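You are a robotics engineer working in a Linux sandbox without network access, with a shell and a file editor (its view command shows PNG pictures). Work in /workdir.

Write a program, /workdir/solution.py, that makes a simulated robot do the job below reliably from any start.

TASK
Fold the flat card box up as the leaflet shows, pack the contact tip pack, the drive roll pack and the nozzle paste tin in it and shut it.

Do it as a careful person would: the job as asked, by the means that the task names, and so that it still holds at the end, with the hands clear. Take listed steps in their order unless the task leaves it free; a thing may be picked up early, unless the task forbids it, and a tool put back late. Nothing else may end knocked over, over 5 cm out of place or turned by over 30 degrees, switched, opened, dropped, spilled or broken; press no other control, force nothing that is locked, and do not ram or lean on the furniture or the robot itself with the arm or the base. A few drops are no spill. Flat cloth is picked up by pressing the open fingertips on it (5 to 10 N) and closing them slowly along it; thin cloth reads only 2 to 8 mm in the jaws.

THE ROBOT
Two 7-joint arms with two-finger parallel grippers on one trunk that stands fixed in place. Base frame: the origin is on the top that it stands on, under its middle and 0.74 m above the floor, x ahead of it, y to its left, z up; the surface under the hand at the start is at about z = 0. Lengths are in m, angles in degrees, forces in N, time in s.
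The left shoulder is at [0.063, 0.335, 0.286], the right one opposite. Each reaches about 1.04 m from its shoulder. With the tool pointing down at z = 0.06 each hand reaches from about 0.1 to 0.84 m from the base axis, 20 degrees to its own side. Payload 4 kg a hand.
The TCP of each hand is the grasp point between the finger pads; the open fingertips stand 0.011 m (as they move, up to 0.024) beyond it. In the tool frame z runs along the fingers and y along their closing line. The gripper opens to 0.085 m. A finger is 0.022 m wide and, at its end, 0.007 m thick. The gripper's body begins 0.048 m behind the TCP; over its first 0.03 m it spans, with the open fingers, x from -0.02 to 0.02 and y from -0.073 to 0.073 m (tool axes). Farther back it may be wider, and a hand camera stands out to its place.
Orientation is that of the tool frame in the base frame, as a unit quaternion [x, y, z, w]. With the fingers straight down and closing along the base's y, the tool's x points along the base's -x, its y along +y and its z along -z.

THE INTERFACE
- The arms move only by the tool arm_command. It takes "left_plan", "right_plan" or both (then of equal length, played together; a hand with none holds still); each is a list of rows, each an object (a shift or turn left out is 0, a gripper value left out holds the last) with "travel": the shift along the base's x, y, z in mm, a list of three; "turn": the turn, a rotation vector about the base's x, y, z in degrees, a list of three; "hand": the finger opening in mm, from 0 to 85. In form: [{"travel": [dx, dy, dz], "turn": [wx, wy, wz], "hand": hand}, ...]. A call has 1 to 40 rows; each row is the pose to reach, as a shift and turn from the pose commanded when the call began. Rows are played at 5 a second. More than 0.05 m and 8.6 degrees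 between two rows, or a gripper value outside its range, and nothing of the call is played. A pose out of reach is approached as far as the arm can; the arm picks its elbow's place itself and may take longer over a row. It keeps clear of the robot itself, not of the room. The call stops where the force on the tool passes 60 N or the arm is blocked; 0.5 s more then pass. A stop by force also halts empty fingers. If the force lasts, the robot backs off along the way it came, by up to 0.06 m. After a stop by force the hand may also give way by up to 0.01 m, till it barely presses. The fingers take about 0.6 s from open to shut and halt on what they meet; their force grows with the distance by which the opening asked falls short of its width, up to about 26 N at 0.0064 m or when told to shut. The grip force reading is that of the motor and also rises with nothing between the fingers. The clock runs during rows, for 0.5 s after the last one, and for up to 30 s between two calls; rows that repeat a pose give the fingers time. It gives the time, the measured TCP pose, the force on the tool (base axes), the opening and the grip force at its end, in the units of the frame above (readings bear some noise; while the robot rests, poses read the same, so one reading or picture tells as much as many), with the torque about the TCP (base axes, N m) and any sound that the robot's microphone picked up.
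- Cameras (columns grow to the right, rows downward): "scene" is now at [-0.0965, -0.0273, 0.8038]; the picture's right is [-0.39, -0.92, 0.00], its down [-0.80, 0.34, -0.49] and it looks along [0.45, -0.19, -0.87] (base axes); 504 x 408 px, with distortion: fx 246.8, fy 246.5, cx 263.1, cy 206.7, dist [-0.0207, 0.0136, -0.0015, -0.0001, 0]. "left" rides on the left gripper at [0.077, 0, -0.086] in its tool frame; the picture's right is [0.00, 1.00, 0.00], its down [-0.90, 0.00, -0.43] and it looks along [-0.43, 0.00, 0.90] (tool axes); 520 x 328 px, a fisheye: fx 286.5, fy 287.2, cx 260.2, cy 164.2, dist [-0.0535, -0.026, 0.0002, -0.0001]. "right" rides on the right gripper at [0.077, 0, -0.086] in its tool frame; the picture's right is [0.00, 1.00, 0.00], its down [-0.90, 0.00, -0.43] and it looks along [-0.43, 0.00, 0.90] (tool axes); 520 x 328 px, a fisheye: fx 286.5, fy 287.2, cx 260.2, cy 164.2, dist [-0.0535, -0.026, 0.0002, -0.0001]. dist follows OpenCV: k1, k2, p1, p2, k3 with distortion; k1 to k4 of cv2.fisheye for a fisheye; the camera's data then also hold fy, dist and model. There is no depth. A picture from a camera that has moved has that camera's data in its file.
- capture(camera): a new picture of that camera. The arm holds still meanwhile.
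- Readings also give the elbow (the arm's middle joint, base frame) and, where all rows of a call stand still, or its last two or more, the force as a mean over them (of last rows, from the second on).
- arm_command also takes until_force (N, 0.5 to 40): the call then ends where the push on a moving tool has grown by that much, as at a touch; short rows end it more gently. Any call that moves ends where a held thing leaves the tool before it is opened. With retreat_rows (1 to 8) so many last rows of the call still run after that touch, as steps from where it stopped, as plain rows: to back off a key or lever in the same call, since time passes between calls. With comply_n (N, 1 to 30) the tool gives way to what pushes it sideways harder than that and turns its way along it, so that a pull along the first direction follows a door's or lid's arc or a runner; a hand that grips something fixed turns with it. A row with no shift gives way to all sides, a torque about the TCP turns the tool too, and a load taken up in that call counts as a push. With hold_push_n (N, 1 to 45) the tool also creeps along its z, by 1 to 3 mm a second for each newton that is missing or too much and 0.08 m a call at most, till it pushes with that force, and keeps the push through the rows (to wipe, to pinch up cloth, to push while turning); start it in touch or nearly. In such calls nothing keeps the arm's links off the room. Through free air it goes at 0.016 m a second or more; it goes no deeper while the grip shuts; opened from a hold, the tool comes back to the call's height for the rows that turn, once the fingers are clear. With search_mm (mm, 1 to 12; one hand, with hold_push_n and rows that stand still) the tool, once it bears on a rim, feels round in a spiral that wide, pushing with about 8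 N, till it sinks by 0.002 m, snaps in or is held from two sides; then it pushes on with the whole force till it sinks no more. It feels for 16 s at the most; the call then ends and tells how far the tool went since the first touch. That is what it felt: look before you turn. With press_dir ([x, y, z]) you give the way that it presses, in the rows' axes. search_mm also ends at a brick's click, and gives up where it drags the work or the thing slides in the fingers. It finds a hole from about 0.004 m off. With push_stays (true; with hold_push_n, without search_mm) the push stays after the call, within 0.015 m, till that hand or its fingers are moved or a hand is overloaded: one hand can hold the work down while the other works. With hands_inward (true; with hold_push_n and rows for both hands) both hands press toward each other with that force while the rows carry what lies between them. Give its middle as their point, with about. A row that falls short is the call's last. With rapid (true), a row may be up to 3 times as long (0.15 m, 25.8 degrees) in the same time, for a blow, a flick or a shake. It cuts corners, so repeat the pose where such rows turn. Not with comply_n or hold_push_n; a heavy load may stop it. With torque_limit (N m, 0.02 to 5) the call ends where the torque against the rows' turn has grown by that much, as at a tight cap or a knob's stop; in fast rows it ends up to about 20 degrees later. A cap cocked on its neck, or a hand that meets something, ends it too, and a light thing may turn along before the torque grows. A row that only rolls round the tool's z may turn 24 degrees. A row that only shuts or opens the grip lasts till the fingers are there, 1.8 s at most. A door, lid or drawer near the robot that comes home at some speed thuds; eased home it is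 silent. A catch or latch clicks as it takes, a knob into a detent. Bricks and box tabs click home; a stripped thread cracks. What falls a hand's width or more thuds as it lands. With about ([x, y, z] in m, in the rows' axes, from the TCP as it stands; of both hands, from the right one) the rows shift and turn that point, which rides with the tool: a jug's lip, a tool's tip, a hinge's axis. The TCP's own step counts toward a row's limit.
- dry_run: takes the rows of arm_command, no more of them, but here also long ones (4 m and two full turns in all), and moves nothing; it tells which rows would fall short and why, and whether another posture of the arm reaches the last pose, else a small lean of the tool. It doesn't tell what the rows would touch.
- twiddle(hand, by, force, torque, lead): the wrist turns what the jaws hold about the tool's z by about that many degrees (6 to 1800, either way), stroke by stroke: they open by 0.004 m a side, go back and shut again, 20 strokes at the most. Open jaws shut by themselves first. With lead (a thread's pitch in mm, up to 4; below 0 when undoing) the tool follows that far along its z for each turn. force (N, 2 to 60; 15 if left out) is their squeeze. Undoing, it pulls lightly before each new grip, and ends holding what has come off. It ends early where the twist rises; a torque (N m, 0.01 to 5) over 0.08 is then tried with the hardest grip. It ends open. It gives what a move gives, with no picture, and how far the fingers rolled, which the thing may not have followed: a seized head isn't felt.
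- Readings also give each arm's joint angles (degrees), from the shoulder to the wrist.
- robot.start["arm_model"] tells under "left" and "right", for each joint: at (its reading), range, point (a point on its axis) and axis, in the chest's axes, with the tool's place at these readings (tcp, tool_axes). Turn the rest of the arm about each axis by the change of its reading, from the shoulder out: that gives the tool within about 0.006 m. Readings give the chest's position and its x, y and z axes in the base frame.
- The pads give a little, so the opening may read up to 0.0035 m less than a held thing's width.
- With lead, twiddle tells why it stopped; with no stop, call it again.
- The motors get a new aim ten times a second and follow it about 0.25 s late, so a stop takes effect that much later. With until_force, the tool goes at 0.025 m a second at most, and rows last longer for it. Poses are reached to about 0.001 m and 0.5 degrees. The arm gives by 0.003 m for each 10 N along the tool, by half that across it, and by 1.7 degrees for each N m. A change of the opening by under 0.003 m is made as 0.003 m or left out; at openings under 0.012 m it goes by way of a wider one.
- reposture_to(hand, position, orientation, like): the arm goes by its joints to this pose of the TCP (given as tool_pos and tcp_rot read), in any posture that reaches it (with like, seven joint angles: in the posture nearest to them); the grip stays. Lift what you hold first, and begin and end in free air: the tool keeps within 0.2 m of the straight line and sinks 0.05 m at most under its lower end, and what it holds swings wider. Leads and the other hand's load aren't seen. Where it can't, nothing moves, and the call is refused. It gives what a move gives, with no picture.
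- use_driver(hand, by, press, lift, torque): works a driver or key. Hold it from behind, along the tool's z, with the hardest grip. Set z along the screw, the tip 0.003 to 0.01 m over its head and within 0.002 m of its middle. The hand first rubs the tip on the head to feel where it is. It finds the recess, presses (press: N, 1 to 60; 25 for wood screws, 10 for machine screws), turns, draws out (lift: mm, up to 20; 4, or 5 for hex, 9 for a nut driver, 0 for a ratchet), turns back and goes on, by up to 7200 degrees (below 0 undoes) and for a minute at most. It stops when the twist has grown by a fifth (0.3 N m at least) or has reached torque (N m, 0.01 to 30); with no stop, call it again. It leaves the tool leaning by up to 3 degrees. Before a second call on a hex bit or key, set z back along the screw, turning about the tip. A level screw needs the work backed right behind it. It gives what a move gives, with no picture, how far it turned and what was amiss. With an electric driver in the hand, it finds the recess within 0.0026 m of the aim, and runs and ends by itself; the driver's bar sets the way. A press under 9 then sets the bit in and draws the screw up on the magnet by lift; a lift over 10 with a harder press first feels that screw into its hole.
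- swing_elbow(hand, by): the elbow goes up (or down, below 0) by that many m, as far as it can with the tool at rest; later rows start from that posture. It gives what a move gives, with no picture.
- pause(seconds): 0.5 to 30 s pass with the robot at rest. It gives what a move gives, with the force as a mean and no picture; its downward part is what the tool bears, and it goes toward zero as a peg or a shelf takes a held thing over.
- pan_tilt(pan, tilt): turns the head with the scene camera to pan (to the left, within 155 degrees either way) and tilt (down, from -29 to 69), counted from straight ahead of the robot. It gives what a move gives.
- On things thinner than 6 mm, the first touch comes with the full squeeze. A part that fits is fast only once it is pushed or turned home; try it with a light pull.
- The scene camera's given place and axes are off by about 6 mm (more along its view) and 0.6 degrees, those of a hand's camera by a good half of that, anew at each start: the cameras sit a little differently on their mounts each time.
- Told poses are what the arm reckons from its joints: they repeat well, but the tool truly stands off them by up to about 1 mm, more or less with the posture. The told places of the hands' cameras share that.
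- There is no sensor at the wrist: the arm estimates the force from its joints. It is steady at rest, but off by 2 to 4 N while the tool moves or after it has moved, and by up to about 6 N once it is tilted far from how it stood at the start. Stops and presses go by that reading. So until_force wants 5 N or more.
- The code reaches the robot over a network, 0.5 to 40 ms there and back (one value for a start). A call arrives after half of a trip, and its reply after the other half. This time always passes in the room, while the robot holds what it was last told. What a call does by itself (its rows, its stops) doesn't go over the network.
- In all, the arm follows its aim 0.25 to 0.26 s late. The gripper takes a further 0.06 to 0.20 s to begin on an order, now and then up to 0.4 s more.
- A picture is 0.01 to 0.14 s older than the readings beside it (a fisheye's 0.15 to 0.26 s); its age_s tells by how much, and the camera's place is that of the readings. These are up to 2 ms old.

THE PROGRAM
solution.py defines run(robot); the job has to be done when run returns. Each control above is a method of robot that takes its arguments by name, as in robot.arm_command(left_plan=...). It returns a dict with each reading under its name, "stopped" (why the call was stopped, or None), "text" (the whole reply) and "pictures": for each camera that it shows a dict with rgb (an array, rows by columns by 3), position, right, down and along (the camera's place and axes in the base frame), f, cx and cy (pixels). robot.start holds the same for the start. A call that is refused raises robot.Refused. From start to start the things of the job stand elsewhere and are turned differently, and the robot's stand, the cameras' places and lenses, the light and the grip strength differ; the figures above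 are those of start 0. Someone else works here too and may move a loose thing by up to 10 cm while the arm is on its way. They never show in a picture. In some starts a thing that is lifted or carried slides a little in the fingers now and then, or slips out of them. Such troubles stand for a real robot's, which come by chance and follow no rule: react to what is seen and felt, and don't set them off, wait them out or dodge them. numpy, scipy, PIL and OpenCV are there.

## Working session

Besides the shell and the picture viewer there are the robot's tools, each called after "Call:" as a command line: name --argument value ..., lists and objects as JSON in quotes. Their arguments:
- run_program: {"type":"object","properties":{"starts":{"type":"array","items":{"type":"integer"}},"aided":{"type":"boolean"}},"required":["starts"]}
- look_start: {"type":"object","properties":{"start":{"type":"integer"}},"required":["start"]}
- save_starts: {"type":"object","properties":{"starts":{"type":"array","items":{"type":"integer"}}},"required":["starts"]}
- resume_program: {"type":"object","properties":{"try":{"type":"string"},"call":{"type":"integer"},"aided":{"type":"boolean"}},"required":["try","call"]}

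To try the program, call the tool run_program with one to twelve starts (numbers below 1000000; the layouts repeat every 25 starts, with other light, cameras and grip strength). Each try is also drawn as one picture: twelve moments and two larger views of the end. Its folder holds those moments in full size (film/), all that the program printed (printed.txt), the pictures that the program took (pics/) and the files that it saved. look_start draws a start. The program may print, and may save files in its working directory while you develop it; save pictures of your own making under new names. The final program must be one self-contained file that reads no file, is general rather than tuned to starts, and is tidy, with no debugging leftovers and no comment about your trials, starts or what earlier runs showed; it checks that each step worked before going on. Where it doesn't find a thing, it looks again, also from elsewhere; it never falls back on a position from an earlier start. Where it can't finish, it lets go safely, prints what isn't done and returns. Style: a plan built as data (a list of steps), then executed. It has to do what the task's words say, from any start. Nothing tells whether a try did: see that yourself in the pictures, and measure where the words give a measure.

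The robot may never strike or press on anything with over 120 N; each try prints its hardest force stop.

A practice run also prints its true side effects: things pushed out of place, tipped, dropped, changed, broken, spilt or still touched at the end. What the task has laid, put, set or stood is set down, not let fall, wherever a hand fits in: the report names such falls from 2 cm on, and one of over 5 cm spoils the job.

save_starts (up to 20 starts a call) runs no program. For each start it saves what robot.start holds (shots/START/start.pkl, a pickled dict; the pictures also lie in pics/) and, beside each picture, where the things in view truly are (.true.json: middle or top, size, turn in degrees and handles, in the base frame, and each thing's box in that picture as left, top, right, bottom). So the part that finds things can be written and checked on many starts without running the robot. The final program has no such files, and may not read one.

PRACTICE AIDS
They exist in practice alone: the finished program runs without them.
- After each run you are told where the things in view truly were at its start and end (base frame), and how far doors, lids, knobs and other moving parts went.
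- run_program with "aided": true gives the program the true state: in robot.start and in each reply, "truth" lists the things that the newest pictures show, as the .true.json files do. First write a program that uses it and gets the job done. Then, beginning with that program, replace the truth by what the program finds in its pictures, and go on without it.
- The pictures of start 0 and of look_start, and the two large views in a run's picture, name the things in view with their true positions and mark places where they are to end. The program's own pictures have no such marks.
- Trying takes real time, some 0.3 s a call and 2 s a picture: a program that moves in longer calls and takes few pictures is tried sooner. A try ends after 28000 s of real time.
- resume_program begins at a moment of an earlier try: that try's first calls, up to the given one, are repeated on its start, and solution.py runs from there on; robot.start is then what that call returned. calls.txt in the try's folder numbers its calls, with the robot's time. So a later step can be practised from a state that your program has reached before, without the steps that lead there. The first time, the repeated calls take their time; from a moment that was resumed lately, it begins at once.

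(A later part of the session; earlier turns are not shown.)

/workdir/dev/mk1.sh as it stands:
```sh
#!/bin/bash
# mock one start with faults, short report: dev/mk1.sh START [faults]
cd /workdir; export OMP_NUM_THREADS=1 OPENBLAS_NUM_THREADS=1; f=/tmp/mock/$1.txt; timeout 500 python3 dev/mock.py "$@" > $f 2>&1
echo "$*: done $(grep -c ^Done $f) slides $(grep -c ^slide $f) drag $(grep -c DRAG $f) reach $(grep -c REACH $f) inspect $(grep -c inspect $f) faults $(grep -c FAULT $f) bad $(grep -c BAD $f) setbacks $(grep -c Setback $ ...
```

```bash
cd /workdir; cat /tmp/mock_out.txt; ls src dev; wc -l src/*.py; cat dev/mk.sh; cat dev/allmock.sh
```

```text
1: done 16 slides 11 drag 1 reach 0 inspect 0 faults 0 bad 0 setbacks 0 |  |  mock ok 681 calls 851 s; cpu 82 inside 3
0: done 19 slides 9 drag 1 reach 0 inspect 1 faults 0 bad 0 setbacks 0 |  |  mock ok 691 calls 851 s; cpu 88 inside 3
6: done 16 slides 7 drag 0 reach 0 inspect 2 faults 0 bad 0 setbacks 2 |  |  mock ok 629 calls 795 s; cpu 90 inside 3
13: done 17 slides 12 drag 0 reach 0 inspect 0 faults 0 bad 0 setbacks 1 |  |  mock ok 709 calls 868 s; cpu 110 inside 3
14: done 16 slides 5 drag 0 reach 0 inspect 1 faults 0 bad 0 setbacks 0 |  |  mock ok 573 calls 686 s; cpu 109 inside 3
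dev:
aided.py
allmock.sh
base.py
base_old.py
cam.py
cb.py
cl.py
close1.py
colors.py
debug.py
e.py
fitk.py
full.py
g.py
kin.py
kin0.py
leaflets.txt
lib0.py
load.py
mk.sh
mk1.sh
mock.py
mosaic.py
near.py
ops.py
proto.py
sheet.py
sub.py
t_gap.py
t_go.py
t_item.py
t_look.py
t_mask.py
t_path.py
t_rect.py
t_ref.py
t_scatter.py
t_start.py
t_survey.py
t_tint.py
t_track.py
tr.py

src:
a_geometry.py
b_arm.py
c_world.py
d_plan.py
e_rig.py
f1_view.py
f2_outline.py
f3_eyes.py
g_ops.py
h_cell.py
i_steps.py
   139 src/a_geometry.py
   103 src/b_arm.py
   140 src/c_world.py
   318 src/d_plan.py
   163 src/e_rig.py
   208 src/f1_view.py
   214 src/f2_outline.py
   181 src/f3_eyes.py
   340 src/g_ops.py
   167 src/h_cell.py
   358 src/i_steps.py
  2331 total
#!/bin/bash
# dev build (real eyes, logs errors against truth when aided): dev/mk.sh [extra files]
cd /workdir; cat src/[a-i]*.py dev/debug.py "$@" > solution.py
#!/bin/bash
# dev/allmock.sh "STARTS" [faults]
S=${1:-$(seq 0 24)}; shift; echo $S | tr ' ' '\n' | xargs -P2 -I{} /workdir/dev/mk1.sh {} "$@"
```

```bash
cd /workdir; dev/mk.sh; cat src/g_ops.py
```

```text
# ---------------------------------------------------------------- ways to work on the box

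def crease_frame(name, slide=0):
    """On the table under a crease of the flat blank, with x toward the panel's free edge."""
    panel = PANELS[name]
    along = np.cross(Z, panel.out)
    return pose(panel.hinge * vec(1, 1, 0) + slide * along, np.column_stack([panel.out, along, Z]))


def tip_extent(axes, direction):
    """Half the extent of the shut fingertips in a direction."""
    return 11 * abs(axes[:, 0] @ direction) + 7 * abs(axes[:, 1] @ direction)


def stances(camera_sides, leans=(0, -12, 12, -24, 24)):
    """Hand axes for work on a crease along y, each with its cost."""
    return [(upright(side, Y, lean), abs(lean) / 160) for side in camera_sides for lean in leans]


def raised_blocks(states):
    """The blocks of all panels that stand off the table in any of the states."""
    blocks = {frame.round().tobytes(): (frame, half) for angles in states for frame, half in panel_blocks(angles) if frame[2, 2] < 0.99}
    return list(blocks.values())


def clear_ways(ways, poses, blocks, margin):
    """Those of the ways whose poses [way, pose, 4, 4] keep the hand clear of the blocks."""
    balls, room = hand_balls(poses, np.array([[way.opening] for way in ways], float)), np.full(len(ways), np.inf)
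    for block in blocks:
        room = np.minimum(room, (block_distance(balls, *block) - HAND_BALLS[:, 3]).min((1, 2)))
    return [way for way, clear in zip(ways, room > margin) if clear]


def holding_ways(xs, ys, states, leans=(12, 26, 40)):
    """Ways to press the card down with shut fingers, clear of the panels in all of the states."""
    ways = []
    for lean, bearing, spin in product(leans, range(0, 360, 45), range(0, 360, 90)):
        axes = upright(turn(Z, bearing + spin) @ X, turn(Z, bearing) @ X, lean)
        for x, y in product(xs, ys):
            down = pose([x, y, CARD + tip_extent(axes, Z)], axes)
            ways.append(Way(np.array([shifted(down, 75 * Z), down]), cost=lean / 300))
    poses = np.array([[shifted(way.poses[1], rise * Z) for rise in (0, 30)] for way in ways])
    return clear_ways(ways, poses, raised_blocks(states), 5)


def viewing_ways(point, nearest):
    """Ways to aim a hand's camera at a point from well above."""
    ways = []
    for (lean, bearing), spin, distance in product(
            [(0, 0), *product((20, 40, 60), range(0, 360, 45))], range(0, 360, 30), (nearest, nearest + 120)):
        axes = upright(turn(Z, spin) @ X, turn(Z, bearing) @ X, lean)
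        sight = axes @ LENS_AXIS
        place = point - distance * sight - axes @ LENS_PLACE
        if place[2] > 130:
            ways.append(Way(pose(place, axes)[None], 85, 1 + sight[2] + (distance - nearest) / 900))
    return ways


def lifting_ways(name, length, slides, keys, opening=0):
    ways = []
    for slide, (axes, cost) in product(slides, stances((Y, -Y))):
        frame = crease_frame(name, slide)
        poses = [frame @ pose([out, 0, up], turn(Y, sum(lean)) @ axes) for out, up, *lean in [(length + 14, 80), (length + 14, 3)] + keys]
        ways.append(Way(np.array(poses), opening, cost + abs(slide) / 600, {"frame": frame, "axes": axes}))
    return ways


class Stroke:
    """Poses of the working hand in the plane across a crease."""

    def __init__(self, way, box):
        self.frame, self.axes = box @ way.detail["frame"], way.detail["axes"]
        self.out = self.frame[:3, 0]

    def at(self, out, up, opening=0, lean=0):
        """The back of the inner finger is `out` from the crease and its tip `up`; the wrist leans outward."""
        tilt = turn(Y, lean)
        axes = tilt @ self.axes
        place = vec(out, 0, up + tip_extent(self.axes, Z)) + (tip_extent(self.axes, X) + opening / 2) * tilt[:, 0] + tip_retreat(opening) * axes[:, 2]
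        return self.frame @ pose(place, axes), opening


class PadStroke(Stroke):
    """The same for the pad of the outer finger; the hand leans so that the inner finger clears flat card."""

    def at(self, out, up, opening=70, lean=5):
        cosine, sine = cos_sin(lean)
        return super().at(out - (7 + opening) * cosine, up + (14 + opening) * sine, opening, lean)


def arc(stroke, centre, radius, angles):
    cosine, sine = cos_sin(angles)
    return [stroke.at(out, up) for out, up in zip(centre[0] + radius * cosine, centre[1] + radius * sine)]


def tip_up(rig, hand, stroke, crease, length, first, last):
    """Lifts a panel from one angle to another by friction on its edge, so that it stays ajar for a finger to get behind."""
    edge, height = vec(crease, 0) + length * np.array(cos_sin(first))
    rig.move(hand, stroke.at(edge + 7, 8))
    table = rig.bear(hand, stroke.at(edge + 7, 0)[0], -4 * Z, 6)
    stroke.frame = shifted(stroke.frame, table[:3, 3] - stroke.at(edge + 7, 0)[0][:3, 3])
    rig.move(hand, rig.loaded(hand, stroke.at(edge + 1, 0)[0], -2 * stroke.out - 2 * Z), step=4)
    caught = rig.bear(hand, stroke.at(edge, 0)[0], -15 * stroke.out - 3 * Z, 9)
    off = (caught - stroke.at(edge, 0)[0])[:3, 3] @ stroke.out
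    angles, centre = first + (last - first) * np.linspace(0, 1, 18) ** 1.3, (crease + min(off, -1.5), -height)
    radials = [cosine * stroke.out + sine * Z for cosine, sine in zip(*cos_sin(angles))]
    rig.move(hand, *[rig.loaded(hand, point, -np.interp(a, (20, 55), (15, 10)) * radial)
                     for (point, _), a, radial in zip(arc(stroke, centre, length, angles), angles, radials)], step=14)
    log('   tip up',round(first),'off',round(off,1),'table',round(stroke.frame[2,3],1),'top force',round(rig.force(hand)@radials[-1],1))
    rig.move(hand, *arc(stroke, centre, length + vec(3, 8, 10), first + (last - first) * vec(.9, .65, .4)), step=14)
    rig.move(hand, stroke.at(crease + length + 14, 40), stroke.at(crease + length + 14, 80))


def fold_over(rig, hand, stroke, length, angle, dwell):
    """Sweeps a panel that stands ajar far past upright and holds it there, so that it springs back to upright."""
    def on_face(a):
        cosine, sine = cos_sin(a)
        return stroke.at((length - 14) * cosine + 1.5 * sine, 1.5 + (length - 14) * sine - 1.5 * cosine)

    rig.move(hand, stroke.at(length + 9, 25), stroke.at(length + 7, 2.5), step=15)
    rig.move(hand, *arc(stroke, (0, -11), length - 1.5, np.arange(18, 86, 8)), *map(on_face, np.linspace(92, angle, 8)), step=8)
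    rig.insist(hand)
    rig.wait(dwell)
    log('   overfold',rig.force(hand),(rig.measured(hand)-on_face(angle)[0])[:3,3]@stroke.frame[:3,:3])
    rig.move(hand, *map(on_face, np.linspace(angle, 80, 5)[1:]), stroke.at(22, 32), stroke.at(22, 80))


def ear_ways(sx, sy):
    """The shut fingers sweep an ear in by its foot, open and squeeze it flat against the side, and then pinch the side upright."""
    ways = []
    for side, (outward, endward, cost) in product((Y, -Y), ((18, 0, 0), (18, 12, .03), (18, 24, .12), (24, -8, .15))):
        def at(out, along, up, lean=2):
            axes = turn(Y, lean) @ upright(side, sx * sy * Y, endward)
            return crease_frame(("side", sx)) @ pose([out, sx * sy * (EAR_Y + along), up + 11 * abs(axes[2, 0])], axes)

        def sweep(angle, opening=0):
            (cosine, sine), late = cos_sin(angle), np.clip((angle - 35) / 30, 0, 1)
            radius = 46 - 4 * late
            return at(9 - radius * sine - 7 * late + opening / 2, 12.5 + radius * cosine, 11 + 13 * late,
                      outward + (2 - outward) * late), opening

        shut, astride = (at(-2, -34, 26), 0), at(-0.5, -36, 26, -1)
        moves = [
            [(at(74, 42, 75, outward), 0), at(54, 42, 12, outward)],
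            [sweep(angle) for angle in range(-39, 66, 13)],
            [sweep(65, opening) for opening in (14, 28, 42, 56, 64, 64)],
            [sweep(80, 64), sweep(90, 64), at(-8, 2, 25)] + [(at(out, along, 26), opening) for out, along, opening in (
                (-14, -4, 52), (-15, -12, 48), (-14, -20, 42), (-10, -27, 30), (-6, -32, 16))] + [shut, shut, shut],
            [(at(-2, -34, 26), 36), at(-2, -34, 26), at(-8, -36, 36), *[at(-21, -36, 36)] * 4, at(-8, -36, 50), at(-2, -36, 66)],
            [at(0, -36, 66), astride, *[(astride, 0)] * 4, *[(astride, 30)] * 2, at(0, -36, 85)]]
        keys = [moves[0][0][0], moves[0][1], sweep(45)[0], sweep(90, 64)[0], shut[0], moves[-1][-1]]
        ways.append(Way(np.array(keys), 40, cost, {"moves": moves}))
    return ways


def carried(frame, waypoints):
    return [(frame @ point[0], point[1]) if isinstance(point, tuple) else frame @ point for point in waypoints]


def fold_ear(rig, hand, way, box):
    for k, waypoints in enumerate(way.detail["moves"]):
        rig.move(hand, *carried(box, waypoints), step=30 if k == 0 else 12)


def pinching_ways(walls):
    """Ways to take hold of a raised wall from above."""
    ways = []
    for name, slide, (axes, cost) in product(walls, (0, -25, 25), stances((Y, -Y), (0, -15, 15, -30, 30))):
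        grip = crease_frame(name, slide) @ pose([-3.5 * (name == "front"), 0, 24 + tip_extent(axes, Z)], axes)
        ways.append(Way(np.array([shifted(grip, 62 * Z), grip]), 45, cost + abs(slide) / 500))
    return ways


ROLL_OVER = [(20, 80), (-12, 86), (-20, 86, 14, 4), (-28, 83, 30, 8), (-34, 79, 44, 12), (-38, 74, 58, 15), (-38, 74, 58, 15),
             (-43, 60, 58, 15), (-49, 52, 58, 15)]
ROLL_AGAIN = [(-34, 105, 80, 22)] * 3 + [(-34, 73, 80, 22), (-46, 70, 70, 22), (-46, 70, 60, 22), (-49, 65, 54, 18), (-53, 58, 50, 15)]
ROLL_DOWN = [(-51, 45, 50, 12), (-49, 36, 45, 6), (-45, 28, 43), (-41, 21, 42, -7), (-37, 16, 39, -12), (-31, 15, 33, -13), (-27, 15, 29, -13)]
SQUEEZE = [(-25, 16, 26, -12), (-23, 16, 22, -11), (-21, 17, 20, -8), (-18, 18, 15, -4), (-15.5, 20, 10, 0)]


def roll_front(rig, hand, stroke, curled):
    """Stands the front wall up, rolls its inner half over the ears and pinches it till both tabs click into the floor.

    A wall that is still curled from an earlier attempt is gathered in with the open hand."""
    def astride(up, opening):
        return stroke.at(-10.5 - opening / 2, up, opening)

    if curled:
        rig.move(hand, stroke.at(90, 110))
    else:
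        rig.move(hand, stroke.at(118, 6))
        rig.move(hand, stroke.at(103, 6), *arc(stroke, (0, -20), 96, np.arange(20, 66, 5)), step=8)
    peek('wall up',('front','top','inner','side'))
    rig.push(hand, *[stroke.at(*point) for point in (ROLL_AGAIN if curled else ROLL_OVER) + ROLL_DOWN], limit=32)
    peek('rolled',('front','top','inner','side'))
    rig.move(hand, *[(stroke.at(*point)[0], 0) for point in SQUEEZE], step=8)
    for opening in (7, 5, 8):
        rig.move(hand, *[astride(20, opening)] * 4, astride(11, opening), astride(11, opening), step=3)
        log('   lock', opening, round(rig.opening(hand), 1), rig.force(hand), rig.heard)
        if rig.heard.count("click") >= 2:
            break
        rig.move(hand, *[astride(14, 15)] * 2, astride(20, 15))
    rig.move(hand, *[astride(14, 30)] * 2, astride(85, 30))


def lid_point(back, lid, radius):
    """Where a point of the lid is, out from the back wall's crease and up, for the angles of the two creases."""
    return WALL_HEIGHT * np.array(cos_sin(back)) + radius * np.array(cos_sin(back + lid))


def raise_back(rig, hand, pad):
    """Takes hold of the lid by its raised flap, stands the back wall upright by it and lays the lid down again."""
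    def held(back, lid, longer=0, higher=0):
        return pad.at(*lid_point(back, lid, FLAP_Y - LID_Y + longer) + (0, 22 + higher), 0, 0)[0]

    crease = FLAP_Y - WALL_Y
    rig.move(hand, *[pad.at(crease + 48, 70, 70, 8)] * 2, pad.at(crease + 48, 8, 70, 8), step=20)
    rig.move(hand, *[pad.at(crease + out, *rest) for out, *rest in ((33, 8, 60, 8), (24, 15, 48, 7), (14, 20, 32, 5), (5, 22, 16, 2))],
             *[(held(0, 0), 0)] * 4, step=6)
    peek('gripped')
    if rig.opening(hand) < 1.2:
        raise Trouble("the fingers missed the lid's flap")
    rig.move(hand, *[held(*angles) for angles in np.vstack([np.linspace((2, 8), (14, 56), 6), np.linspace((22, 52), (90, 22), 9)])],
             held(90, 22, 1), held(90, 22, 1))
    peek('upright')
    rig.move(hand, *[held(*angles, -1) for angles in np.linspace((80, 22), (30, 15), 7)],
             *[held(*angles, 0, 5) for angles in np.linspace((25, 12), (0, 0), 5)])
    rig.move(hand, *[pad.at(crease + 41, 60, 70, 0)] * 3, pad.at(crease + 45, 140, 70, 0))


def on_lid(back, lid, radius=52):
    """A point of the lid's outer face, out from the back wall's crease and up."""
    return lid_point(back, lid, radius) + CARD / 2 * np.array(cos_sin(back + lid - 90))


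# The finger lifts the lid by its end and slides down it while it is upright. From there it drags the back wall
# up first, for the wings would land on the ears if the lid came over before that.
LIFT_LID = [on_lid(back, lid, FLAP_Y - LID_Y + 1.5) - (0, 27) for back, lid in np.linspace((7, 9), (50, 38), 10)]
PUSH_OVER = [(*on_lid(back, lid, radius), 0, lean) for back, lid, radius, lean in (
    (50, 40, 118, 8), (50, 40, 105, 24), (48, 42, 50, 24), (62, 32, 51, 20), (76, 35, 52, 10), (90, 40, 52, 0), (90, 47, 52, 0), (90, 54, 52, 0))]
ON_LEDGE, OFF_LEDGE = (-5.6, 58.5, 0, 24), [(6, 64, 0, 24), (22, 80, 0, 16), (24, 86, 0, 8)]
TUCK_IN = [(out, up, 0, 8) for out, up in ((10, 84), (2, 76), (-6, 68), (-11, 63), (-13, 61), (-13, 61))]


def pushing_ways():
    ways = []
    for axes, cost in stances((X, -X), (0, -14, 14, -26, 26)):
        way = Way(None, 0, cost, {"frame": crease_frame("back"), "axes": axes})
        keys = [(215, 110), (212, 20), LIFT_LID[4], LIFT_LID[-1], PUSH_OVER[2], PUSH_OVER[-1], on_lid(90, 90)]
        ways.append(replace(way, poses=np.array([Stroke(way, np.eye(4)).at(*key)[0] for key in keys])))
    return ways


def tucking_ways():
    """Ways to rest the fingertips on the double front wall, from where they can go on to tuck the flap in."""
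    ways = []
    for axes, cost in stances((X,), (0, -12, 12, -22, 22)):
        way = Way(None, 0, cost, {"frame": crease_frame("front"), "axes": axes})
        keys = [(-5.6, 104, 0, 24), ON_LEDGE, OFF_LEDGE[-1], TUCK_IN[-1]]
        ways.append(replace(way, poses=np.array([Stroke(way, np.eye(4)).at(*key)[0] for key in keys])))
    return ways


def shut_lid(rig, hand, stroke, tuck):
    """One hand pushes the lid over and down while the other holds the tray and then guides the flap in."""
    def press(angles, force=0):
        rig.push(hand, *[rig.loaded(hand, stroke.at(*on_lid(90, lid))[0], -force * Z) for lid in angles])

    holder = OTHER[hand]
    rig.move(hand, *[stroke.at(*point) for point in [(212, 20)] + LIFT_LID], step=12)
    peek('lifted')
    rig.push(hand, *[stroke.at(*point) for point in PUSH_OVER[:3]])
    peek('slid')
    rig.push(hand, *[stroke.at(*point) for point in PUSH_OVER[3:6]])
    peek('swung')
    rig.push(hand, *[stroke.at(*point) for point in PUSH_OVER[6:]])
    peek('over')
    rig.move(holder, *[tuck.at(*point) for point in OFF_LEDGE], step=10)
    press((58, 63))
    rig.move(holder, *[tuck.at(*point) for point in TUCK_IN], step=6)
    peek('tucked')
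    press(range(66, 82, 3), 3)
    peek('in')
    rig.move(holder, tuck.at(0, 62, 0, 8), tuck.at(30, 75, 0, 12))
    peek('let go')
    press((83, 86, 88, 90, 90), 4)
    peek('home')
    rig.wait(5)


def grasp(lean, height):
    """The pose of a hand that holds an item across its width, in the item's frame."""
    axes = upright(X, X, lean)
    return pose(vec(0, 0, height + 11 * abs(axes[2, 0])) + 8 * axes[:, 2] * vec(1, 1, 0), axes)


class PackingJob(Job):
    """Takes an item from where it lies to one of some places, given in the box frame with their costs."""
    LEANS = (0, -12, 12, -24, 24)

    def __init__(self, name, places, shape, scene):
        item, rise = ITEMS[name], 80 * Z
        self.room = replace(scene, items={other: frame for other, frame in scene.items.items() if other != name})

        def ways(frames, yaws, opening):
            frames = [(frame @ flat_pose(0, 0, yaw), cost) for (frame, cost), yaw in product(frames, yaws)]
            return [Way(np.array([shifted(frame @ grasp(lean, 3), rise), frame @ grasp(lean, 3)]), opening, cost + abs(lean) / 100,
                        {"lean": lean, "item": frame}) for (frame, cost), lean in product(frames, self.LEANS)]

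        picks = [way for spare, cost in ((24, 0), (12, 0.2)) for way in ways(
            [(scene.items[name], cost)], range(0, 360, 30 if item.round else 180), item.size[1] + spare)]
        places = ways(places, (0, 180), item.size[1] + 8)
        self.picks = {hand: rate(hand, picks, np.eye(4), self.room) for hand in HANDS}
        super().__init__(clear_ways(places, np.array([way.poses for way in places]), raised_blocks([shape]), -3), [], [shape],
                         hands=tuple(hand for hand in HANDS if self.picks[hand]))

    def choose(self, box, scene):
        best, blocks = Choice(), [(box @ frame, half) for frame, half in raised_blocks([scene.angles])]
        for hand in self.hands:
            picks = clear_ways(self.picks[hand], np.array([way.poses for way in self.picks[hand]]), blocks, 0)
            for place, pick in product(rate(hand, self.works, box, self.room), picks):
                merit = min(place.merit, pick.merit + 0.4) + 0.1 * pick.merit
                if place.detail["lean"] == pick.detail["lean"] and merit > best.merit:
                    best = Choice(replace(pick, detail={**pick.detail, "place": place}), None, merit)
        return best


def slide_by_wall(rig, hand, grip, start, goal):
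    rig.move(hand, shifted(start @ grip, 62 * Z), start @ grip)
    rig.grip(hand, 0)
    rig.move(hand, *[between(start, goal, share) @ grip for share in np.linspace(0, 1, 13)[1:]], step=15)
    rig.grip(hand, 30)
    rig.nudge(hand, 62 * Z)


def drag_flat(rig, hand, grip, start, goal):
    rig.move(hand, shifted(start @ grip, 6 * Z))
    rig.bear(hand, start @ grip, -16 * Z, 12)
    rig.nudge(hand, (goal - start)[:3, 3], step=8)
    rig.nudge(hand, 80 * Z)
```

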